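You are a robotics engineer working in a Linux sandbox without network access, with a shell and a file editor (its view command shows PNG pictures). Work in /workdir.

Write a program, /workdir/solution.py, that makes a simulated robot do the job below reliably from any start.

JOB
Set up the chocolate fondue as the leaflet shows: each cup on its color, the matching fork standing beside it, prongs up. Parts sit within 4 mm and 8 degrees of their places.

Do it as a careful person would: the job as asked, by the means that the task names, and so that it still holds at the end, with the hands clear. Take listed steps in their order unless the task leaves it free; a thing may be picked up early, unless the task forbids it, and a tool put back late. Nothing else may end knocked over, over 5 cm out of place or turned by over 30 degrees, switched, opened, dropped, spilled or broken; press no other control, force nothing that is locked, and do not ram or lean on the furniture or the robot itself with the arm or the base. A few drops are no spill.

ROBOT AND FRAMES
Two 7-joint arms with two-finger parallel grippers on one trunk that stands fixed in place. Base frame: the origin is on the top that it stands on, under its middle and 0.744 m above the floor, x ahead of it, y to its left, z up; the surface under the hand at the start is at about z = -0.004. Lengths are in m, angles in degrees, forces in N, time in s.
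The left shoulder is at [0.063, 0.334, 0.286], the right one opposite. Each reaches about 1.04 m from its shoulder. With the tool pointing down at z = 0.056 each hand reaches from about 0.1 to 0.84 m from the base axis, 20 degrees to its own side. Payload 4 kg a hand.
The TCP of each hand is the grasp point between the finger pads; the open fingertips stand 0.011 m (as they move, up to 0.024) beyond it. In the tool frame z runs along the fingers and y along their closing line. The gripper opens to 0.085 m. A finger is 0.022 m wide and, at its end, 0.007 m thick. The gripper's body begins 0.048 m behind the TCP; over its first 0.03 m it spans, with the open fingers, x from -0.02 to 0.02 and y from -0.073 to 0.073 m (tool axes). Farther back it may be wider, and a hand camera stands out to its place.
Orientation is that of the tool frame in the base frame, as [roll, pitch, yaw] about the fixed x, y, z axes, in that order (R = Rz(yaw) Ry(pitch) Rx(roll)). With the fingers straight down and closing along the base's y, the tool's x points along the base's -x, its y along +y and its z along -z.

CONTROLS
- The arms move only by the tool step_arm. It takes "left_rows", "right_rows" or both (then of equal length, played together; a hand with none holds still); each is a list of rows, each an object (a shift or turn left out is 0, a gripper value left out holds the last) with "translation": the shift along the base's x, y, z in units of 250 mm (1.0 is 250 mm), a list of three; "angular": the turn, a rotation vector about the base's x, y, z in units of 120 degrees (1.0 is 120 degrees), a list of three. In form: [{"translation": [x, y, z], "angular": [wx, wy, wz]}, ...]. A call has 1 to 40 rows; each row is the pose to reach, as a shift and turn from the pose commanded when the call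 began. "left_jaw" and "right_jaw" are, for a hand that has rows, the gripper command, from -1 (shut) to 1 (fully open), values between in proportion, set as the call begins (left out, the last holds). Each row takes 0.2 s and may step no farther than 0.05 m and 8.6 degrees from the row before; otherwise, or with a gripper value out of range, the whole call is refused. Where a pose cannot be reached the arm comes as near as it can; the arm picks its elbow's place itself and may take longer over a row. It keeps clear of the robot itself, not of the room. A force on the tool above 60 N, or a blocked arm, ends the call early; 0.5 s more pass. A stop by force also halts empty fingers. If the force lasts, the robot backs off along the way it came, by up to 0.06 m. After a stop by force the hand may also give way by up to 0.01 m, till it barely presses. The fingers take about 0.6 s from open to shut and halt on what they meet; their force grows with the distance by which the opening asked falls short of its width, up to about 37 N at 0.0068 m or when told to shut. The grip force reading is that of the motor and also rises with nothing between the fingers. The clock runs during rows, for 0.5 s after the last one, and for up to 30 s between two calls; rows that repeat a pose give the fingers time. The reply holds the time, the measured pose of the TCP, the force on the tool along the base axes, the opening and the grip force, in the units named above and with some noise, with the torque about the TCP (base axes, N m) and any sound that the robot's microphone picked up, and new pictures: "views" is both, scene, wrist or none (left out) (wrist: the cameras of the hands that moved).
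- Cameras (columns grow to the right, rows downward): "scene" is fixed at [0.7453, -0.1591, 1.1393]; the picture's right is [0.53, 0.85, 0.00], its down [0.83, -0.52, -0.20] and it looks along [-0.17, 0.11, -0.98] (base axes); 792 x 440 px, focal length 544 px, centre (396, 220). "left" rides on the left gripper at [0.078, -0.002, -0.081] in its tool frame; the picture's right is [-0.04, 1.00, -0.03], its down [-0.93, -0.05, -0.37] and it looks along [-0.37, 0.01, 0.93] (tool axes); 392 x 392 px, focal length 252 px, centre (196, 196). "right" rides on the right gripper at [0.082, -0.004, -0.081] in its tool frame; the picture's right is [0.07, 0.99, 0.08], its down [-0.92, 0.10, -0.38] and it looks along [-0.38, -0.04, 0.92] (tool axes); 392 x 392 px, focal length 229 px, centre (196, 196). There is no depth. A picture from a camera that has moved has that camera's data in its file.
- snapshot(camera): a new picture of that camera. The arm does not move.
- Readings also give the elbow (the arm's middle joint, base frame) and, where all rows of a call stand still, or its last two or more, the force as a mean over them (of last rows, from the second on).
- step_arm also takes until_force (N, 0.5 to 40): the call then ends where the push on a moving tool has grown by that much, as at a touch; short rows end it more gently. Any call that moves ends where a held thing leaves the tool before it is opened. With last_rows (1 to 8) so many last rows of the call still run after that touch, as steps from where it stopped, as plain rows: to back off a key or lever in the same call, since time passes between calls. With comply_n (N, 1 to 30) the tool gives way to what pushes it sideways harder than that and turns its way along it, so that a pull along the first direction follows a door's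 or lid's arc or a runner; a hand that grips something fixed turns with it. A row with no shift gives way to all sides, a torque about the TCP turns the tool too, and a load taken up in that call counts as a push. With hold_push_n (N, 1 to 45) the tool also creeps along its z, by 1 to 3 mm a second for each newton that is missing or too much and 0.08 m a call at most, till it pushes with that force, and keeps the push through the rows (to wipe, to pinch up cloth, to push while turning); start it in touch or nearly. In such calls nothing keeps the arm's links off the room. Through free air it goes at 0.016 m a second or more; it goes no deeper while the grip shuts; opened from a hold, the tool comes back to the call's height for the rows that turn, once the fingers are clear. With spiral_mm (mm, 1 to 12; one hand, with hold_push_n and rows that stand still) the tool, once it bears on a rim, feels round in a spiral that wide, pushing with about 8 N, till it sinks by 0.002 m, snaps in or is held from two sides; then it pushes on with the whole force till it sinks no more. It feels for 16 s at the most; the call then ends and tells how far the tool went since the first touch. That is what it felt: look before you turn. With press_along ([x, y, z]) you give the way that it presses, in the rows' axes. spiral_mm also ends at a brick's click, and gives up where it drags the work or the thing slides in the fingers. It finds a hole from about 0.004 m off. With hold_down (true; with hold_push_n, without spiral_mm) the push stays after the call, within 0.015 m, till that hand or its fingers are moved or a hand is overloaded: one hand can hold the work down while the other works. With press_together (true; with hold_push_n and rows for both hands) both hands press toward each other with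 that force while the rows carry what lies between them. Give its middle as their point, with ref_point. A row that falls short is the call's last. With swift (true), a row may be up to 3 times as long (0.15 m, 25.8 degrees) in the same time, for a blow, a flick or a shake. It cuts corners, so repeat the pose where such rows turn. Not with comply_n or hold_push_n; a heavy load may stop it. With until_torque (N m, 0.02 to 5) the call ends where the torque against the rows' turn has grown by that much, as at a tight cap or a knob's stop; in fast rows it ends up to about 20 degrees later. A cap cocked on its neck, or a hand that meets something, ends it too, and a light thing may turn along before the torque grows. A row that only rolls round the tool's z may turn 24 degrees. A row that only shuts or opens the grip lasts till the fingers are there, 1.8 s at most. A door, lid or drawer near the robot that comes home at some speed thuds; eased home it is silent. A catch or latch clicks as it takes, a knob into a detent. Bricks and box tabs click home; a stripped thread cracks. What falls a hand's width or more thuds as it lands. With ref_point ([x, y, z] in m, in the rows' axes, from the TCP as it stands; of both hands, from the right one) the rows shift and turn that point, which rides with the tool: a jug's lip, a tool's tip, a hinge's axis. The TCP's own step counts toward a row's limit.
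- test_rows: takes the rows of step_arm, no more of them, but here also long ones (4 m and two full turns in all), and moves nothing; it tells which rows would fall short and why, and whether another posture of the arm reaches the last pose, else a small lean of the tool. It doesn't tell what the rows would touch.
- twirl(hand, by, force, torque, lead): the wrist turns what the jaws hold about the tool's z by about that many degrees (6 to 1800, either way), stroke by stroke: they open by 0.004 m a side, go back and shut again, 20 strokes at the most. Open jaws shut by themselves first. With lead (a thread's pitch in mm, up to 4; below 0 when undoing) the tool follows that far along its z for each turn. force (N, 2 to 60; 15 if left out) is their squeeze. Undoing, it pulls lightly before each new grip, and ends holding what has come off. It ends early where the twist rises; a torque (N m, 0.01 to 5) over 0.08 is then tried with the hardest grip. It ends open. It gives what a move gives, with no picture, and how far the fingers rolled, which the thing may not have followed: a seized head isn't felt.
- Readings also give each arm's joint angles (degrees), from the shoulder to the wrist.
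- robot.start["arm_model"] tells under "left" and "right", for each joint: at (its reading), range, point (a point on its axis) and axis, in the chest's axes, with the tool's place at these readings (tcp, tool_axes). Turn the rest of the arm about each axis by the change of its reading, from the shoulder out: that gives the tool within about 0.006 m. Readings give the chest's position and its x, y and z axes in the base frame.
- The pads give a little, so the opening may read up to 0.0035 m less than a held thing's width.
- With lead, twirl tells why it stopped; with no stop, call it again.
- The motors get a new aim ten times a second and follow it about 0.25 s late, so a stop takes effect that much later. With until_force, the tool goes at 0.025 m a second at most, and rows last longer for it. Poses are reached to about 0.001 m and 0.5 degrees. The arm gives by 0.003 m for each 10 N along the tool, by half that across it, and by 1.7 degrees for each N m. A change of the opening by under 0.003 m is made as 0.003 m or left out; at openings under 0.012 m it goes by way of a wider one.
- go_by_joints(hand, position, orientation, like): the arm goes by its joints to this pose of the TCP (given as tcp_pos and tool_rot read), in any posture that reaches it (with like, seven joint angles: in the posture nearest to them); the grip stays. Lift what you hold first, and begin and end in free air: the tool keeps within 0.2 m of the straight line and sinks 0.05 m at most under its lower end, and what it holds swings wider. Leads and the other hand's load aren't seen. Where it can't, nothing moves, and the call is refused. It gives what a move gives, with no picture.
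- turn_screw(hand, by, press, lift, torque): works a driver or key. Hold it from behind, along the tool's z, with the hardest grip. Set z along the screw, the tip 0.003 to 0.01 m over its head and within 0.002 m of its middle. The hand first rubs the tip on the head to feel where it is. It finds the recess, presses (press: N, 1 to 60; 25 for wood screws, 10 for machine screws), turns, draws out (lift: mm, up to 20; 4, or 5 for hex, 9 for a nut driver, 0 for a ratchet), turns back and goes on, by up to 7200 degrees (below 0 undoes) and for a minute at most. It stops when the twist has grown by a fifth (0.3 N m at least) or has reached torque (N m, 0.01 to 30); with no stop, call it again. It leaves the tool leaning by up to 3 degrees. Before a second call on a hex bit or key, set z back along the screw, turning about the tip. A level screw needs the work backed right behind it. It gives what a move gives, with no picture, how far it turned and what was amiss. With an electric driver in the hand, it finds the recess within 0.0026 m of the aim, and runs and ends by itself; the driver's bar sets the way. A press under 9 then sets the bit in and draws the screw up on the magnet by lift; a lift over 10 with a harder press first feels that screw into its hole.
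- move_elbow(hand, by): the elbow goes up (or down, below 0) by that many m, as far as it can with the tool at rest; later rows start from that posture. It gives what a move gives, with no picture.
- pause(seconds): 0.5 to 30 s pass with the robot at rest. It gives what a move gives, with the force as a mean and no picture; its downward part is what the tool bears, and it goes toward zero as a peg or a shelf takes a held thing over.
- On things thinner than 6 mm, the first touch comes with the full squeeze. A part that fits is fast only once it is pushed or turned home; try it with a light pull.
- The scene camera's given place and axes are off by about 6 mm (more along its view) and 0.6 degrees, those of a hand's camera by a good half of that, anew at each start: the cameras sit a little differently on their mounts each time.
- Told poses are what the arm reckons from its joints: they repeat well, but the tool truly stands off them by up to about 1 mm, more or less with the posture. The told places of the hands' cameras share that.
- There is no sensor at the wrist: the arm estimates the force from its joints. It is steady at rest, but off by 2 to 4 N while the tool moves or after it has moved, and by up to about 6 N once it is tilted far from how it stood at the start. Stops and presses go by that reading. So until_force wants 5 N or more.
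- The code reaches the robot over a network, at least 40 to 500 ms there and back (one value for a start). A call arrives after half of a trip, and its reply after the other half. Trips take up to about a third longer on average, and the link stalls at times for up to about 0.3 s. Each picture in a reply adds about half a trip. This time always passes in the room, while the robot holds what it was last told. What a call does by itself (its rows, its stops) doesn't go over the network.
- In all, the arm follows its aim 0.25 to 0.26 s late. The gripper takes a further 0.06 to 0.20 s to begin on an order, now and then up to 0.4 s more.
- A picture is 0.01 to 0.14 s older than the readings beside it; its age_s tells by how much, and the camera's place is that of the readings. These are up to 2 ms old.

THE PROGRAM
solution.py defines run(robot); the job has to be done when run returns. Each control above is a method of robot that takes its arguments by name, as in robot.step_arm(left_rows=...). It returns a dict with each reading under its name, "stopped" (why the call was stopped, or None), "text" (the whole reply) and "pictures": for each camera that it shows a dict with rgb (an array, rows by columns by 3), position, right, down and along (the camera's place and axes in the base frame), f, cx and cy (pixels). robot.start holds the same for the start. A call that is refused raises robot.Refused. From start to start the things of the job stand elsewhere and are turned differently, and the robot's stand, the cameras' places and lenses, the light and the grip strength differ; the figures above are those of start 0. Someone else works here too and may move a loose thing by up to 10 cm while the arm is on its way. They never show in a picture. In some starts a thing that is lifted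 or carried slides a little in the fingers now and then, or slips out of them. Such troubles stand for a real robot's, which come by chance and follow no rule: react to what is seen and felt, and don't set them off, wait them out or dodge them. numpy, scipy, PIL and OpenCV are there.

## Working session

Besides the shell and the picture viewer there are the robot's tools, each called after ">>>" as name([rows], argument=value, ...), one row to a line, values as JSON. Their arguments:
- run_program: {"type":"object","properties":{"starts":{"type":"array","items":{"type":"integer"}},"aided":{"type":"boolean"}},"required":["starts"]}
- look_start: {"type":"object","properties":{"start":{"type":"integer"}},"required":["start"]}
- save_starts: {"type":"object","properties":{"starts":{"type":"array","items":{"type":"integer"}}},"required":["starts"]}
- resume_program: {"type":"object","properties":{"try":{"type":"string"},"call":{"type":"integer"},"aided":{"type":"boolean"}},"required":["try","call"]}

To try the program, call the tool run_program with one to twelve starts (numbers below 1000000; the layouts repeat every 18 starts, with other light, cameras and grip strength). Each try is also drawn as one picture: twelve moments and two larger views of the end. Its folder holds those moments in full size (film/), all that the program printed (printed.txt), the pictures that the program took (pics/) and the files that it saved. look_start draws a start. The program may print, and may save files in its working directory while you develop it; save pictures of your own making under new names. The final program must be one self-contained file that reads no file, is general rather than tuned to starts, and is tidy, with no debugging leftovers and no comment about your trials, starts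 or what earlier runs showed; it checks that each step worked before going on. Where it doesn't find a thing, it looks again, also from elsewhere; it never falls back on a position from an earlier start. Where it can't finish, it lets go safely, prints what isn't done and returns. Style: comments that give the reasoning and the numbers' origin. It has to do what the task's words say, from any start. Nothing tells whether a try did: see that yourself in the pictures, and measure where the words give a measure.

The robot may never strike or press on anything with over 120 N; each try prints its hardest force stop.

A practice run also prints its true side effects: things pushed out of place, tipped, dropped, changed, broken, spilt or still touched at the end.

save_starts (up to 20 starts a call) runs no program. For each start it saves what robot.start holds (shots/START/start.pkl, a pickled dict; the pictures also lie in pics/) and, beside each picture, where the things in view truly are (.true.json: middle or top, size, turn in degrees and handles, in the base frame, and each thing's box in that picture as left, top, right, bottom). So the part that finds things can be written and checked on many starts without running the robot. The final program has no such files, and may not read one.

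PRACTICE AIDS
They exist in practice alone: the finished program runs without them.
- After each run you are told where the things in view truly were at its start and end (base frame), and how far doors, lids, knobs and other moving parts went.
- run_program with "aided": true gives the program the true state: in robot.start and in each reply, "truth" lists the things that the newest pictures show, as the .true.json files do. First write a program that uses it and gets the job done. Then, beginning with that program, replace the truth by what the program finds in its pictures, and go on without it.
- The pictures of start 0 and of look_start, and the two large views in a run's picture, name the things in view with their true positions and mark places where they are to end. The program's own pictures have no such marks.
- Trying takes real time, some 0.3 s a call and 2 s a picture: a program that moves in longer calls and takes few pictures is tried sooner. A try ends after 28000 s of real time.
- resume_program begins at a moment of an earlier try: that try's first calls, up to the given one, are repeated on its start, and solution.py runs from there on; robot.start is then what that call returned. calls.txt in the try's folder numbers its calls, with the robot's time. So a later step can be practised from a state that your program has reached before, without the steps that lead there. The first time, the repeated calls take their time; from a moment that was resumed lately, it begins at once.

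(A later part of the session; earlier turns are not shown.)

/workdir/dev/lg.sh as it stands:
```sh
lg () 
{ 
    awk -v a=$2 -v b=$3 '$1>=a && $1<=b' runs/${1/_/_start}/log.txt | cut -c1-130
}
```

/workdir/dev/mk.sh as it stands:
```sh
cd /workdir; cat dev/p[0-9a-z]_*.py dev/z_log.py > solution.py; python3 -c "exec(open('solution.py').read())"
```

>>> run_program(starts=[89,90,93,95,97,98,99,103], aided=true)

```text
start 89: the program ran to its end; ended at 1623 s after 768 calls; force stops 0; side effects: none; picture: runs/026_start89/film.png
truly, at the start (base frame, m): fondue board middle [0.51, 0.079, 0.003], turned 95.0 degrees; candle holder middle [0.531, 0.366, 0.003], turned -3.0 degrees; tea light middle [0.498, 0.413, 0.003], turned -8.0 degrees; stand post middle [0.499, 0.487, 0.036], turned -102.0 degrees; stand post middle [0.461, 0.472, 0.036], turned 109.0 degrees; stand post middle [0.484, 0.525, 0.036], turned -150.0 degrees; stand post middle [0.434, 0.53, 0.036], turned 87.0 degrees; pot rest middle [0.356, 0.448, 0.007], turned -69.0 degrees; fondue pot middle [0.418, 0.321, 0.025], turned -62.0 degrees; red dipping cup middle [0.58, 0.482, 0.013], turned 118.0 degrees; red fondue fork middle [0.507, -0.287, 0.001], turned -82.0 degrees; orange dipping cup middle [0.653, -0.233, 0.013], turned -106.0 degrees; orange fondue fork middle [0.481, -0.167, 0.001], turned 106.0 degrees; yellow dipping cup middle [0.547, 0.535, 0.013], turned 70.0 degrees; yellow fondue fork middle [0.518, -0.367, 0.001], turned -82.0 degrees; green dipping cup middle [0.669, -0.339, 0.013], turned -62.0 degrees
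truly, at the end (base frame, m): fondue board middle [0.51, 0.079, 0.003], turned 95.0 degrees; stand post middle [0.552, 0.127, 0.04], turned 163.0 degrees; pot rest middle [0.511, 0.078, 0.075], turned 5.0 degrees; fondue pot middle [0.533, 0.08, 0.102], turned 96.0 degrees; red dipping cup middle [0.457, -0.035, 0.027], turned 107.0 degrees; red fondue fork middle [0.461, -0.083, 0.09], turned 95.0 degrees; orange dipping cup middle [0.519, -0.03, 0.027], turned -56.0 degrees; orange fondue fork middle [0.524, -0.079, 0.09], turned -86.0 degrees; yellow dipping cup middle [0.583, -0.025, 0.027], turned 29.0 degrees; yellow fondue fork middle [0.586, -0.073, 0.09], turned 95.0 degrees; green dipping cup middle [0.439, 0.182, 0.027], turned -13.0 degrees; green fondue fork middle [0.435, 0.23, 0.09], turned 95.0 degrees; blue dipping cup middle [0.502, 0.186, 0.027], turned -91.0 degrees; blue fondue fork middle [0.498, 0.235, 0.09], turned 95.0 degrees; purple dipping cup middle [0.563, 0.192, 0.027], turned 105.0 degrees; purple fondue fork middle [0.559, 0.24, 0.09], turned -85.0 degrees
209 tea light: stopped in row 3 (left hand): the held thing left the tool; the commanded pose is now the measured one
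397 DROP pot [0.5   0.24  0.125]
401 pot: dropped
557 DROP green fork [ 0.507 -0.131  0.245]
561 green fork: dropped
768 The fondue is set up.
calls 768 clock 1622.9 cpu 203

start 90: the program ran to its end; ended at 1714 s after 803 calls; force stops 0; side effects: none; picture: runs/026_start90/film.png
truly, at the start (base frame, m): fondue board middle [0.512, -0.063, 0.007], turned -24.0 degrees; candle holder middle [0.53, 0.091, 0.004], turned 85.0 degrees; tea light middle [0.597, 0.061, 0.004], turned 54.0 degrees; stand post middle [0.596, 0.295, 0.04], turned 171.0 degrees; stand post middle [0.557, 0.303, 0.04], turned 159.0 degrees; stand post middle [0.593, 0.361, 0.04], turned -64.0 degrees; stand post middle [0.545, 0.347, 0.04], turned -121.0 degrees; pot rest middle [0.459, 0.34, 0.011], turned -102.0 degrees; fondue pot middle [0.46, 0.209, 0.029], turned -109.0 degrees; red dipping cup middle [0.636, 0.243, 0.017], turned 45.0 degrees; red fondue fork middle [0.404, -0.41, 0.006], turned -103.0 degrees; orange dipping cup middle [0.566, -0.438, 0.017], turned -83.0 degrees; orange fondue fork middle [0.433, -0.292, 0.006], turned 71.0 degrees; yellow dipping cup middle [0.665, 0.319, 0.017], turned 39.0 degrees; yellow fondue fork middle [0.388, -0.484, 0.006], turned -103.0 degrees; green dipping cup middle [0.555, -0.515, 0.017], turned 15.0 degrees
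truly, at the end (base frame, m): fondue board middle [0.512, -0.063, 0.007], turned -24.0 degrees; stand post middle [0.454, -0.085, 0.044], turned -160.0 degrees; pot rest middle [0.512, -0.063, 0.078], turned -113.0 degrees; fondue pot middle [0.503, -0.084, 0.104], turned -23.0 degrees; red dipping cup middle [0.439, 0.036, 0.03], turned 67.0 degrees; red fondue fork middle [0.396, 0.055, 0.092], turned -23.0 degrees; orange dipping cup middle [0.415, -0.02, 0.03], turned 14.0 degrees; orange fondue fork middle [0.371, -0.001, 0.092], turned -24.0 degrees; yellow dipping cup middle [0.39, -0.076, 0.03], turned -45.0 degrees; yellow fondue fork middle [0.347, -0.056, 0.092], turned 156.0 degrees; green dipping cup middle [0.635, -0.049, 0.03], turned 57.0 degrees; green fondue fork middle [0.676, -0.068, 0.092], turned -24.0 degrees; blue dipping cup middle [0.608, -0.105, 0.03], turned 169.0 degrees; blue fondue fork middle [0.653, -0.124, 0.092], turned -23.0 degrees; purple dipping cup middle [0.585, -0.16, 0.03], turned -160.0 degrees; purple fondue fork middle [0.628, -0.179, 0.092], turned 156.0 degrees
137 DROP green cup [ 0.633 -0.05   0.113]
141 green cup: dropped
348 DROP rest [0.557 0.116 0.123]
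352 rest: dropped
488 DROP blue fork [ 0.461 -0.421  0.174]
492 blue fork: dropped
803 The fondue is set up.
calls 803 clock 1713.3 cpu 282

start 93: the program ran to its end; ended at 1453 s after 742 calls; force stops 0; side effects: none; picture: runs/026_start93/film.png
truly, at the start (base frame, m): fondue board middle [0.443, -0.083, 0.01], turned 99.0 degrees; candle holder middle [0.566, 0.194, 0.01], turned -4.0 degrees; tea light middle [0.564, 0.256, 0.01], turned 120.0 degrees; stand post middle [0.573, 0.308, 0.042], turned 48.0 degrees; stand post middle [0.511, 0.299, 0.042], turned -97.0 degrees; stand post middle [0.573, 0.347, 0.042], turned -117.0 degrees; stand post middle [0.513, 0.335, 0.042], turned 118.0 degrees; pot rest middle [0.431, 0.324, 0.013], turned 0.0 degrees; fondue pot middle [0.439, 0.205, 0.031], turned -99.0 degrees; red dipping cup middle [0.643, 0.269, 0.019], turned -68.0 degrees; red fondue fork middle [0.408, -0.432, 0.008], turned -92.0 degrees; orange dipping cup middle [0.575, -0.407, 0.02], turned 21.0 degrees; orange fondue fork middle [0.419, -0.313, 0.008], turned 85.0 degrees; yellow dipping cup middle [0.645, 0.329, 0.019], turned 46.0 degrees; yellow fondue fork middle [0.405, -0.508, 0.008], turned -92.0 degrees; green dipping cup middle [0.588, -0.498, 0.02], turned -77.0 degrees
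truly, at the end (base frame, m): fondue board middle [0.443, -0.083, 0.01], turned 99.0 degrees; stand post middle [0.492, -0.119, 0.045], turned -73.0 degrees; stand post middle [0.393, -0.047, 0.045], turned -168.0 degrees; stand post middle [0.478, -0.034, 0.045], turned 67.0 degrees; pot rest middle [0.444, -0.083, 0.079], turned -171.0 degrees; fondue pot middle [0.466, -0.078, 0.104], turned 103.0 degrees; red dipping cup middle [0.4, -0.196, 0.032], turned -45.0 degrees; red fondue fork middle [0.408, -0.242, 0.093], turned -81.0 degrees; orange dipping cup middle [0.46, -0.186, 0.032], turned -15.0 degrees; orange fondue fork middle [0.467, -0.233, 0.093], turned -81.0 degrees; yellow dipping cup middle [0.519, -0.177, 0.032], turned 35.0 degrees; yellow fondue fork middle [0.527, -0.223, 0.093], turned -81.0 degrees; green dipping cup middle [0.369, 0.011, 0.032], turned -9.0 degrees; green fondue fork middle [0.359, 0.057, 0.093], turned 99.0 degrees; blue dipping cup middle [0.426, 0.02, 0.032], turned -129.0 degrees; blue fondue fork middle [0.419, 0.066, 0.093], turned 99.0 degrees
117 DROP yellow cup [ 0.518 -0.178  0.115]
121 yellow cup: dropped
479 DROP purple fork [ 0.418 -0.334  0.066]
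483 purple fork: dropped
742 The fondue is set up.
calls 742 clock 1453.3 cpu 206

start 95: the program ran to its end; ended at 2183 s after 1010 calls; force stops 0; side effects: none; picture: runs/026_start95/film.png
truly, at the start (base frame, m): fondue board middle [0.462, -0.02, 0.004], turned 87.0 degrees; candle holder middle [0.545, 0.243, 0.005], turned 90.0 degrees; tea light middle [0.565, 0.305, 0.004], turned 95.0 degrees; stand post middle [0.593, 0.363, 0.038], turned 108.0 degrees; stand post middle [0.552, 0.371, 0.038], turned -112.0 degrees; stand post middle [0.601, 0.404, 0.038], turned 28.0 degrees; stand post middle [0.559, 0.412, 0.038], turned -143.0 degrees; pot rest middle [0.448, 0.408, 0.008], turned -101.0 degrees; fondue pot middle [0.425, 0.272, 0.027], turned -97.0 degrees; red dipping cup middle [0.657, 0.317, 0.015], turned 91.0 degrees; red fondue fork middle [0.456, -0.37, 0.003], turned -96.0 degrees; orange dipping cup middle [0.619, -0.355, 0.015], turned -50.0 degrees; orange fondue fork middle [0.467, -0.258, 0.003], turned 92.0 degrees; yellow dipping cup middle [0.675, 0.376, 0.015], turned 18.0 degrees; yellow fondue fork middle [0.448, -0.443, 0.003], turned -96.0 degrees; green dipping cup middle [0.616, -0.443, 0.015], turned 9.0 degrees
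truly, at the end (base frame, m): fondue board middle [0.463, -0.02, 0.004], turned 87.0 degrees; candle holder middle [0.462, -0.019, 0.019], turned 26.0 degrees; tea light middle [0.462, -0.02, 0.027], turned -15.0 degrees; stand post middle [0.419, 0.028, 0.042], turned 56.0 degrees; stand post middle [0.506, -0.068, 0.042], turned -175.0 degrees; stand post middle [0.511, 0.023, 0.042], turned 180.0 degrees; pot rest middle [0.463, -0.021, 0.078], turned 177.0 degrees; fondue pot middle [0.488, -0.022, 0.105], turned 87.0 degrees; red dipping cup middle [0.393, -0.128, 0.029], turned -2.0 degrees; red fondue fork middle [0.391, -0.177, 0.093], turned -93.0 degrees; orange fondue fork middle [0.454, -0.181, 0.093], turned -93.0 degrees; yellow dipping cup middle [0.52, -0.135, 0.029], turned 0.0 degrees; yellow fondue fork middle [0.518, -0.184, 0.093], turned -93.0 degrees; green dipping cup middle [0.406, 0.095, 0.029], turned 82.0 degrees; green fondue fork middle [0.408, 0.143, 0.093], turned -93.0 degrees; blue dipping cup middle [0.469, 0.091, 0.029], turned -130.0 degrees
238 DROP post [ 0.504 -0.068  0.176]
242 post: dropped
421 DROP rest [0.542 0.173 0.128]
425 rest: dropped
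547 DROP blue fork [ 0.462 -0.386  0.061]
551 blue fork: dropped
733 blue fork: it does not go in
1010 The fondue is set up.
calls 1010 clock 2182.4 cpu 443

start 97: the program ran to its end; ended at 1543 s after 860 calls; force stops 0; side effects: none; picture: runs/026_start97/film.png
truly, at the start (base frame, m): fondue board middle [0.507, -0.116, 0.005], turned 176.0 degrees; candle holder middle [0.524, 0.225, 0.005], turned 99.0 degrees; tea light middle [0.525, 0.289, 0.005], turned 175.0 degrees; stand post middle [0.552, 0.349, 0.037], turned -124.0 degrees; stand post middle [0.514, 0.357, 0.037], turned 125.0 degrees; stand post middle [0.56, 0.388, 0.037], turned 99.0 degrees; stand post middle [0.502, 0.398, 0.037], turned -120.0 degrees; pot rest middle [0.418, 0.392, 0.009], turned -104.0 degrees; fondue pot middle [0.427, 0.28, 0.026], turned -128.0 degrees; red dipping cup middle [0.599, 0.31, 0.014], turned -63.0 degrees; red fondue fork middle [0.42, -0.39, 0.003], turned -93.0 degrees; orange dipping cup middle [0.601, -0.365, 0.014], turned 61.0 degrees; orange fondue fork middle [0.437, -0.271, 0.003], turned 87.0 degrees; yellow dipping cup middle [0.607, 0.37, 0.014], turned -108.0 degrees; yellow fondue fork middle [0.417, -0.469, 0.003], turned -93.0 degrees; green dipping cup middle [0.592, -0.452, 0.014], turned 25.0 degrees
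truly, at the end (base frame, m): fondue board middle [0.507, -0.116, 0.005], turned 176.0 degrees; stand post middle [0.547, -0.161, 0.04], turned 153.0 degrees; stand post middle [0.553, -0.076, 0.04], turned 132.0 degrees; stand post middle [0.461, -0.155, 0.04], turned 46.0 degrees; stand post middle [0.468, -0.07, 0.04], turned -169.0 degrees; pot rest middle [0.507, -0.115, 0.074], turned 86.0 degrees; fondue pot middle [0.508, -0.091, 0.099], turned 178.0 degrees; red dipping cup middle [0.607, -0.182, 0.027], turned -114.0 degrees; red fondue fork middle [0.651, -0.185, 0.088], turned 176.0 degrees; orange dipping cup middle [0.611, -0.123, 0.027], turned 87.0 degrees; orange fondue fork middle [0.656, -0.126, 0.088], turned 176.0 degrees; yellow dipping cup middle [0.614, -0.064, 0.027], turned -172.0 degrees; yellow fondue fork middle [0.66, -0.066, 0.088], turned -4.0 degrees; green dipping cup middle [0.4, -0.168, 0.027], turned 64.0 degrees; green fondue fork middle [0.354, -0.164, 0.088], turned 176.0 degrees; blue dipping cup middle [0.403, -0.108, 0.027], turned 58.0 degrees
81 DROP red cup [ 0.663 -0.005  0.102]
85 red cup: dropped
345 DROP rest [0.52  0.053 0.128]
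349 rest: dropped
412 rest: the fingers did not close on it
645 DROP purple fork [ 0.412 -0.249  0.268]
649 purple fork: dropped
860 The fondue is set up.
calls 860 clock 1542.8 cpu 241

start 98: the program ran to its end; ended at 3016 s after 1170 calls; force stops 0; side effects: none; picture: runs/026_start98/film.png
truly, at the start (base frame, m): fondue board middle [0.478, -0.083, 0.008], turned 71.0 degrees; candle holder middle [0.535, 0.158, 0.008], turned -104.0 degrees; tea light middle [0.549, 0.224, 0.008], turned -159.0 degrees; stand post middle [0.577, 0.256, 0.04], turned -24.0 degrees; stand post middle [0.518, 0.252, 0.04], turned -10.0 degrees; stand post middle [0.588, 0.294, 0.04], turned -34.0 degrees; stand post middle [0.551, 0.306, 0.04], turned 102.0 degrees; pot rest middle [0.446, 0.313, 0.011], turned -107.0 degrees; fondue pot middle [0.43, 0.195, 0.029], turned -107.0 degrees; red dipping cup middle [0.634, 0.197, 0.017], turned -55.0 degrees; red fondue fork middle [0.342, -0.447, 0.006], turned -96.0 degrees; orange dipping cup middle [0.525, -0.443, 0.017], turned 10.0 degrees; orange fondue fork middle [0.364, -0.334, 0.006], turned 79.0 degrees; yellow dipping cup middle [0.666, 0.266, 0.017], turned -135.0 degrees; yellow fondue fork middle [0.334, -0.522, 0.006], turned -96.0 degrees; green dipping cup middle [0.511, -0.526, 0.017], turned -6.0 degrees
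truly, at the end (base frame, m): fondue board middle [0.478, -0.083, 0.008], turned 71.0 degrees; stand post middle [0.451, -0.028, 0.043], turned -57.0 degrees; stand post middle [0.533, -0.057, 0.043], turned 69.0 degrees; pot rest middle [0.478, -0.083, 0.077], turned 161.0 degrees; fondue pot middle [0.459, -0.069, 0.103], turned -129.0 degrees; red dipping cup middle [0.385, -0.162, 0.03], turned -99.0 degrees; red fondue fork middle [0.371, -0.206, 0.091], turned -109.0 degrees; orange dipping cup middle [0.444, -0.182, 0.03], turned 21.0 degrees; orange fondue fork middle [0.428, -0.226, 0.091], turned -109.0 degrees; yellow dipping cup middle [0.501, -0.202, 0.03], turned -155.0 degrees; yellow fondue fork middle [0.485, -0.246, 0.091], turned -109.0 degrees; green dipping cup middle [0.455, 0.035, 0.03], turned 84.0 degrees; green fondue fork middle [0.472, 0.079, 0.091], turned 71.0 degrees; blue dipping cup middle [0.514, 0.015, 0.03], turned 137.0 degrees; blue fondue fork middle [0.528, 0.059, 0.091], turned 71.0 degrees; purple dipping cup middle [0.571, -0.004, 0.03], turned 26.0 degrees
81 DROP red cup [ 0.539 -0.015  0.104]
85 red cup: dropped
382 DROP pot [0.469 0.074 0.147]
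386 pot: dropped
481 pot: no hand can take it
590 pot: it is not to be found
696 pot: it is not to be found
864 DROP blue fork [ 0.421 -0.428  0.222]
868 blue fork: dropped
1170 The fondue is set up.
calls 1170 clock 3015.4 cpu 1855

start 99: the program ran to its end; ended at 1808 s after 1021 calls; force stops 0; side effects: none; picture: runs/026_start99/film.png
truly, at the start (base frame, m): fondue board middle [0.527, 0.052, 0.005], turned -7.0 degrees; candle holder middle [0.538, 0.351, 0.006], turned -87.0 degrees; tea light middle [0.528, 0.411, 0.005], turned -110.0 degrees; stand post middle [0.529, 0.464, 0.039], turned 178.0 degrees; stand post middle [0.467, 0.444, 0.039], turned -173.0 degrees; stand post middle [0.52, 0.505, 0.039], turned 163.0 degrees; stand post middle [0.479, 0.495, 0.039], turned -123.0 degrees; pot rest middle [0.369, 0.443, 0.009], turned -75.0 degrees; fondue pot middle [0.421, 0.329, 0.028], turned -83.0 degrees; red dipping cup middle [0.601, 0.431, 0.016], turned 42.0 degrees; red fondue fork middle [0.501, -0.301, 0.004], turned -86.0 degrees; orange dipping cup middle [0.665, -0.27, 0.016], turned -76.0 degrees; orange fondue fork middle [0.499, -0.182, 0.004], turned -90.0 degrees; yellow dipping cup middle [0.596, 0.521, 0.016], turned -179.0 degrees; yellow fondue fork middle [0.506, -0.376, 0.004], turned -86.0 degrees; green dipping cup middle [0.686, -0.335, 0.016], turned -118.0 degrees
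truly, at the end (base frame, m): fondue board middle [0.527, 0.052, 0.005], turned -7.0 degrees; stand post middle [0.579, 0.092, 0.043], turned 83.0 degrees; stand post middle [0.567, 0.001, 0.043], turned 98.0 degrees; pot rest middle [0.527, 0.053, 0.079], turned 173.0 degrees; fondue pot middle [0.524, 0.028, 0.106], turned -8.0 degrees; red dipping cup middle [0.425, 0.13, 0.029], turned 90.0 degrees; red fondue fork middle [0.377, 0.136, 0.094], turned -7.0 degrees; orange dipping cup middle [0.417, 0.067, 0.029], turned 61.0 degrees; orange fondue fork middle [0.368, 0.073, 0.094], turned -7.0 degrees; yellow dipping cup middle [0.41, 0.003, 0.029], turned 98.0 degrees; yellow fondue fork middle [0.36, 0.01, 0.094], turned 173.0 degrees; green dipping cup middle [0.645, 0.101, 0.029], turned -67.0 degrees; green fondue fork middle [0.695, 0.095, 0.094], turned 173.0 degrees; blue dipping cup middle [0.638, 0.038, 0.029], turned 158.0 degrees; blue fondue fork middle [0.687, 0.032, 0.094], turned 173.0 degrees; purple dipping cup middle [0.629, -0.025, 0.029], turned -171.0 degrees
82 DROP red cup [0.54  0.253 0.103]
86 red cup: dropped
451 DROP green fork [ 0.572 -0.12   0.18 ]
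455 green fork: dropped
695 green fork: its prongs could not be turned
781 green fork: its prongs could not be turned
866 green fork: its prongs could not be turned
1021 The fondue is set up.
calls 1021 clock 1807.5 cpu 297

start 103: the program ran to its end; ended at 1615 s after 846 calls; force stops 0; side effects: none; picture: runs/026_start103/film.png
truly, at the start (base frame, m): fondue board middle [0.486, -0.049, 0.002], turned 105.0 degrees; candle holder middle [0.577, 0.184, 0.003], turned 28.0 degrees; tea light middle [0.591, 0.248, 0.002], turned -176.0 degrees; stand post middle [0.59, 0.323, 0.034], turned 163.0 degrees; stand post middle [0.551, 0.324, 0.034], turned 36.0 degrees; stand post middle [0.584, 0.39, 0.034], turned -81.0 degrees; stand post middle [0.551, 0.363, 0.034], turned -9.0 degrees; pot rest middle [0.449, 0.342, 0.006], turned -94.0 degrees; fondue pot middle [0.462, 0.232, 0.024], turned 103.0 degrees; red dipping cup middle [0.645, 0.279, 0.012], turned -137.0 degrees; red fondue fork middle [0.38, -0.388, 0.001], turned -102.0 degrees; orange dipping cup middle [0.538, -0.418, 0.012], turned 95.0 degrees; orange fondue fork middle [0.415, -0.277, 0.001], turned 79.0 degrees; yellow dipping cup middle [0.644, 0.353, 0.012], turned -109.0 degrees; yellow fondue fork middle [0.364, -0.462, 0.001], turned -102.0 degrees; green dipping cup middle [0.515, -0.486, 0.012], turned -5.0 degrees
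truly, at the end (base frame, m): fondue board middle [0.489, -0.048, 0.002], turned 106.0 degrees; stand post middle [0.419, -0.019, 0.032], turned 12.0 degrees; stand post middle [0.435, -0.019, 0.038], turned 118.0 degrees; stand post middle [0.518, 0.005, 0.038], turned -126.0 degrees; pot rest middle [0.49, -0.048, 0.072], turned 106.0 degrees; fondue pot middle [0.512, -0.041, 0.097], turned 107.0 degrees; red dipping cup middle [0.46, -0.166, 0.025], turned -136.0 degrees; red fondue fork middle [0.473, -0.211, 0.086], turned -74.0 degrees; orange dipping cup middle [0.517, -0.149, 0.025], turned 80.0 degrees; orange fondue fork middle [0.532, -0.193, 0.086], turned 106.0 degrees; yellow dipping cup middle [0.575, -0.132, 0.025], turned -122.0 degrees; yellow fondue fork middle [0.589, -0.176, 0.086], turned 106.0 degrees; green dipping cup middle [0.402, 0.037, 0.025], turned 55.0 degrees; green fondue fork middle [0.39, 0.08, 0.086], turned -74.0 degrees; blue dipping cup middle [0.46, 0.052, 0.025], turned -161.0 degrees; blue fondue fork middle [0.447, 0.097, 0.086], turned 106.0 degrees
254 DROP post [ 0.433 -0.019  0.148]
258 post: dropped
642 DROP green fork [ 0.358 -0.329  0.053]
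646 green fork: dropped
846 The fondue is set up.
calls 846 clock 1614.5 cpu 236
```

```bash
cd /workdir && sh dev/mk.sh; . dev/lg.sh; lg 026_103 225 450 | grep -E "PRINT|TAKE|SEARCHED|ROLL|feel|SET_|STOPP|fit take|inspect post|  post e|sightings|grip " | cut -c1-100 | head -90
```

```text
 227   424     post err[ 0.5 -0.2  0.2] tilt 0/0 yaw 45/120
 227   424   inspect post True 0.1
 227   424 TAKE post left [0.552 0.364 0.034] tilt 0
 230   429   fit take 0.79 v1 [-0.2  1.   0. ] [ 0.   0.  -0.2]
 230   429     post err[1.2 1.5 0.5] tilt 0/0 yaw 89/-9
 232   435   feel left 0.0 [ 0.2 -0.3]
 239   444   fit check_grip 0.68 v1 [ 0.3 -0.1  0.1] [-0.  -0.2 -0. ]
 239   444   fit check_grip 0.68 v1 [ 0.2 -0.1  0.1] [-0.  -0.2 -0. ]
 239   444   fit check_grip 0.65 v1 [ 1.6 -0.1 -1.3] [-0.  -0.1 -0. ]
 239   444     grip 0.0111 err[ 0.5 -0.3  0.3] tilt 0/0 yaw -15/-112
 241   449   feel left 7.2 [ 0.1 -0.3]
 244   452     post err[0.8 0.2 0.2] tilt 1/0 yaw -15/-112
 244   452   inspect post True 0.09
 244   452 TAKE post left [0.551 0.324 0.034] tilt 0
 247   456   fit take 0.70 v1 [ 1.4  0.4 -0.1] [ 0.  0. -0.]
 247   456     post err[1.8 0.3 0.4] tilt 0/0 yaw 89/36
 249   461   feel left 0.0 [ 0.2 -0.4]
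 254   468 PRINT DROP post [ 0.433 -0.019  0.148]
 258   474 PRINT post: dropped
 287   515   fit sightings 0.07 v3 [-0.   0.1 -0.3] [0. 0. 0.]
 287   515     post err[  6.5 -66.3   0.3] tilt 0/0 yaw 89/-81
 287   515   fit sightings 0.07 v5 [-0.  -0.2 -1.6] [0. 0. 0.]
 287   515     post err[-32.9 -65.8  -0.9] tilt 0/0 yaw 89/-81
 287   515   fit sightings 0.13 v4 [-1.8  0.4  1. ] [0. 0. 0.]
 287   515     post err[  5.6 -26.5   1.7] tilt 0/0 yaw 89/-81
 287   515   fit sightings 0.08 v5 [-0.1  0.1 -1.4] [0. 0. 0.]
 287   515     post err[-32.2 -26.   -0.7] tilt 0/0 yaw 89/-81
 287   515     post err[ 0.9 -0.2  0.4] tilt 0/0 yaw 0/-81
 308   594     post err[0.9 0.3 1.5] tilt 88/90 yaw -119/20
 308   594 SEARCHED post [ 0.447 -0.05   0.021] err[0.9 0.3 1.5] tilt 88/90 yaw -119/20
 319   627     post err[0.3 0.4 0.2] tilt 0/0 yaw 45/120
 319   627   inspect post True 0.05
 319   627     post err[0.8 0.5 0.2] tilt 0/0 yaw -15/-112
 319   627   inspect post True 0.07
 319   627 TAKE post right [ 0.447 -0.05   0.021] tilt 48
 324   645   fit take 0.67 v1 [ 0.  -0.3 -0. ] [ 0.   0.  -0.1]
 324   645     post err[1.  0.  1.5] tilt 88/90 yaw -119/20
 326   651   feel left -0.3 [-0.3 -0.2]
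 334   663   fit check_grip 0.09 v1 [-0.1 -0.  -0.3] [ 0.   0.1 -0. ]
 334   663   fit check_grip 0.11 v1 [-0.  -0.1 -0.9] [-0. -0. -0.]
 334   663   fit check_grip 0.11 v1 [-0.3 -0.1 -1.1] [-0.  -0.5 -0. ]
 334   663     grip 0.0111 err[-2.8  0.7 -0.3] tilt 0/6 yaw -59/116
 336   666   feel left 21.9 [0.2 0.1]
 339   668   fit check_grip 0.09 v1 [-0.1  0.  -0.3] [0.  0.1 0. ]
 339   668   fit check_grip 0.09 v1 [-0.   0.  -0.9] [0. 0. 0.]
 339   668   fit check_grip 0.09 v1 [ 0.2 -0.  -0.8] [ 0.   0.4 -0. ]
 339   668     grip 0.0111 err[-2.5  1.  -0.4] tilt 0/5 yaw -59/116
 341   672   feel left 21.6 [-0.3  0.3]
 344   675   feel left 21.6 [-0.2 -0.4]
 347   679   feel left 21.8 [-0.   0.2]
 350   683   feel left 21.6 [-0.2  0.4]
 353   686   feel left 21.5 [0.3 0.5]
 356   690   feel left 21.4 [0.3 0.1]
 359   694   feel left 21.7 [0.2 0.2]
 362   696   fit check_grip 0.13 v1 [-0.   0.1 -0.1] [0. 0. 0.]
 362   696   fit check_grip 0.13 v1 [ 0.   0.1 -0.2] [ 0. -0.  0.]
 362   696   fit check_grip 0.13 v1 [ 1.3  0.  -0.8] [ 0.  -1.2  0. ]
 362   696     grip 0.0111 err[-2.8  0.3 -0.4] tilt 0/5 yaw -60/116
 378   724   fit check_grip 0.15 v1 [-0.   0.2 -0.1] [0. 0. 0.]
 378   724   fit check_grip 0.16 v1 [-0.   0.2 -0.3] [ 0. -0.  0.]
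 378   724   fit check_grip 0.22 v1 [ 7.   0.3 -3. ] [ 0.1 -6.6  0. ]
 378   724     grip 0.0111 err[-1.7  0.8 -0. ] tilt 0/4 yaw -59/116
 380   727   feel left 21.5 [-0.5 -0.4]
 383   731   feel left 21.4 [-0.4 -0.1]
 386   735   feel left 21.6 [-0.2  0.6]
 389   738   feel left 21.1 [ 0.1 -0.4]
 392   742   feel left 21.4 [-0.3 -0.2]
 395   746   feel left 20.9 [-0.7  0.2]
 398   750   feel left 21.6 [-0.   0.2]
 401   753   feel left 21.2 [0.3 0. ]
 404   757   feel left 21.6 [-0.1 -0.5]
 407   761   feel left 21.7 [0.1 0.1]
 410   764   feel left 21.6 [0. 0.]
 413   768   feel left 21.3 [0.1 0.3]
 416   772   feel left 21.2 [ 0.4 -0.4]
 419   776   feel left 21.4 [-0.1 -0.5]
 422   779   feel left 21.6 [0.3 0.2]
 425   783   feel left 21.4 [-0.5 -0. ]
 428   787   feel left 21.5 [-1.   0.3]
 431   790   feel left 21.4 [0.3 0.1]
 434   794   feel left 21.5 [-0.1  0. ]
 437   798   feel left 21.4 [-0.7 -0.1]
 440   802   feel left 21.5 [-0.3  0.2]
 443   805   feel left 21.3 [ 0.  -0.4]
 446   809   feel left 21.5 [-0.   0.1]
 449   814   feel left 6.6 [0.2 0.4]
```

```bash
cd /workdir && . dev/lg.sh; lg 026_98 380 800 | grep -E "PRINT|TAKE|SEARCHED|feel|SET_|STOPP|fit take|pot" | cut -c1-110 | head -40; echo; lg 026_99 670 960 | grep -E "PRINT|ALIGN|TAKE|SEARCHED|feel|shut|align|green fork" | cut -c1-100 | head -40; echo;  lg 026_95 550 830 | grep -E "PRINT|TAKE|SEARCHED|SET_|took|fit take|grip|blue fork" | cut -c1-110 | head -40
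```

```text
 382   761 PRINT DROP pot [0.469 0.074 0.147]
 386   766 PRINT pot: dropped
 416   810   find pot [0.32, 0.29] [0.507 0.084 0.029]
 416   810 SEARCH pot
 470  1066 SEARCHED pot [ 0.369 -0.477  0.057] err[-127.4 -571.5   31.1] tilt 94/33 yaw -10/178
 481  1118 PRINT pot: no hand can take it
 512  1174   find pot [0.33, 0.31, 0.29] [0.506 0.084 0.03 ]
 512  1174 SEARCH pot
 579  1460 SEARCHED pot None 
 590  1512 PRINT pot: it is not to be found
 620  1558   find pot [0.34, 0.31, 0.3] [ 0.209 -0.029  0.03 ]
 620  1558     pot err[-283.4 -104.8  -21.3] tilt 0/33 yaw 143/178
 620  1558 SEARCH pot
 685  1839 SEARCHED pot None 
 696  1891 PRINT pot: it is not to be found
 727  1937   find pot [0.34, 0.32, 0.21] [ 0.17  -0.109  0.029]
 727  1937     pot err[-310.9 -204.5  -21.3] tilt 0/33 yaw 88/178
 727  1937 SEARCH pot
 792  2216     pot err[ 10.2 -38.3  25.2] tilt 34/33 yaw 18/178
 792  2216 SEARCHED pot [0.506 0.075 0.061] err[ 10.2 -38.3  25.2] tilt 34/33 yaw 18/178

 672  1211   fit align_prongs 0.68 v1 [-0.5 -0.1 -0. ] [ 0.3 -0.4  0. ]
 672  1211   fit align_prongs 0.53 v1 [-0.  -0.1 -0. ] [ 0.4 -0.1  0. ]
 672  1211     green fork 
 674  1215   feel left -0.6 [0.4 0.2]
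 675  1216   shut 0.0 29.0
 682  1229   fit align_prongs 0.22 v1 [-1.2  1.7  0. ] [-0.2 -0.1  0. ]
 682  1229   fit align_prongs 0.34 v1 [-2.   0.7  0.1] [-1.  -0.8 -0. ]
 682  1229     green fork 
 684  1234   feel left -0.2 [ 0.  -0.1]
 685  1235   shut 0.0 29.2
 691  1245   fit align_prongs 0.47 v1 [ 1.2 -0.1 -0.1] [0.3 0.7 0. ]
 691  1245   fit align_prongs 0.51 v1 [ 1.3  0.3 -0. ] [-0.4  2.4  0. ]
 691  1245     green fork 
 693  1248   feel left 12.9 [ 0.3 -1.3]
 695  1250 PRINT green fork: its prongs could not be turned
 736  1320     green fork 
 747  1341     green fork 
 747  1341   inspect green fork True 0.55
 747  1341 ALIGN green fork
 750  1347   fit align_prongs 0.39 v1 [-1.6 -0.1  0.1] [-0.2  0.3 -0. ]
 750  1347   fit align_prongs 0.41 v1 [-0.8  0.4  0.1] [-0.6 -0.3  0. ]
 750  1347     green fork 
 752  1350   feel left 14.2 [ 1.  -1.2]
 758  1360   fit align_prongs 0.70 v1 [-0.4  0.3  0. ] [0.3 0.3 0. ]
 758  1360   fit align_prongs 0.61 v1 [-0.1 -0.1 -0. ] [ 0.2  0.5 -0. ]
 758  1360     green fork 
 760  1364   feel left -0.6 [-0.2  0.2]
 761  1365   shut 0.0 28.9
 768  1378   fit align_prongs 0.26 v1 [-0.8 -0.3  0. ] [-0.1  0.2 -0. ]
 768  1378   fit align_prongs 0.26 v1 [-0.7  0.3  0. ] [-0.1 -0.1  0. ]
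 768  1378     green fork 
 770  1382   feel left -0.5 [-0.6  0.1]
 771  1383   shut 0.0 29.2
 777  1393   fit align_prongs 0.60 v1 [0.2 1.3 0.1] [-0.5  1.7 -0. ]
 777  1393   fit align_prongs 0.64 v1 [-0.1  1.2  0.1] [-0.9  1.6  0. ]
 777  1393     green fork 
 779  1396   feel left 12.6 [ 0.1 -1. ]
 781  1398 PRINT green fork: its prongs could not be turned
 821  1465     green fork 
 832  1487     green fork 

 551  1265 PRINT blue fork: dropped
 583  1318   find blue fork [0.52, 0.51, 0.45] [ 0.47 -0.38  0.01]
 583  1318 SEARCH blue fork
 593  1356 SEARCHED blue fork [ 0.472 -0.379  0.01 ] 
 604  1380 TAKE blue fork right [ 0.472 -0.379  0.01 ] tilt 45
 608  1391   fit take 0.54 v1 [ 0.1 -0.   0. ] [-0.  -0.  -0.8]
 608  1391   fit take 0.53 v1 [-0.  -0.2  0. ] [ 0.  0. -0.]
 608  1391     blue fork 
 612  1399   took 0.0122
 620  1416   fit check_grip 0.42 v1 [0.1 0.3 0.2] [-0.1 -0.1 -0. ]
 620  1416   fit check_grip 0.41 v1 [0.3 0.2 0.8] [-0.  0. -0.]
 620  1416   fit check_grip 0.52 v1 [ 4.3  0.  -4.2] [ 0.  -1.5 -0. ]
 620  1416     grip 0.0122 
 625  1421   fit check_grip 0.37 v1 [-0.2 -0.3  0.1] [ 0.1 -0.3  0. ]
 625  1421   fit check_grip 0.37 v1 [-0.1 -0.3  0.7] [ 0.  -0.2  0. ]
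 625  1421   fit check_grip 0.41 v1 [4.5 0.  0.5] [ 0.  -9.9  0. ]
 625  1421     grip 0.0122 
 648  1448   fit check_grip 0.36 v1 [-0.1 -0.2 -0. ] [0. 0. 0.]
 648  1448   fit check_grip 0.36 v1 [-0.1 -0.1 -1.5] [ 0.  -0.1  0. ]
 648  1448   fit check_grip 0.44 v1 [ 3.6 -0.  -3.5] [ 0.  -7.8  0. ]
 648  1448     grip 0.0118 
 730  1553 SET_DOWN [ 0.546 -0.415  0.002]
 733  1561 PRINT blue fork: it does not go in
 766  1620   find blue fork [] 
 766  1620 SEARCH blue fork
 777  1669     blue fork 
 777  1669 SEARCHED blue fork [0.479 0.138 0.023] 
 789  1703 TAKE blue fork left [0.479 0.138 0.023] tilt 9
 794  1719   fit take 0.80 v1 [-0.5 -0.3 -0.1] [0.  0.  0.5]
 794  1719   fit take 0.86 v1 [-0.3 -0.  -0. ] [-0.  -0.  -0.6]
 794  1719     blue fork 
 798  1728   took 0.0118
 806  1743   fit check_grip 0.70 v1 [ 0.1 -0.   0.1] [-0.  0.  0.]
 806  1743   fit check_grip 0.71 v1 [ 0.1 -0.   0.1] [-0.  0.  0.]
 806  1743   fit check_grip 0.71 v1 [-0.5  0.  -0.9] [-0.   3.8 -0. ]
 806  1743     grip 0.0118 
 811  1752     blue fork 
 811  1752   inspect blue fork True 0.34
 811  1752 TAKE orange fork right [ 0.415 -0.259  0.002] tilt 28
 816  1765   fit take 0.66 v1 [-0.7 -0.7  0. ] [ 0.  -0.   0.1]
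```

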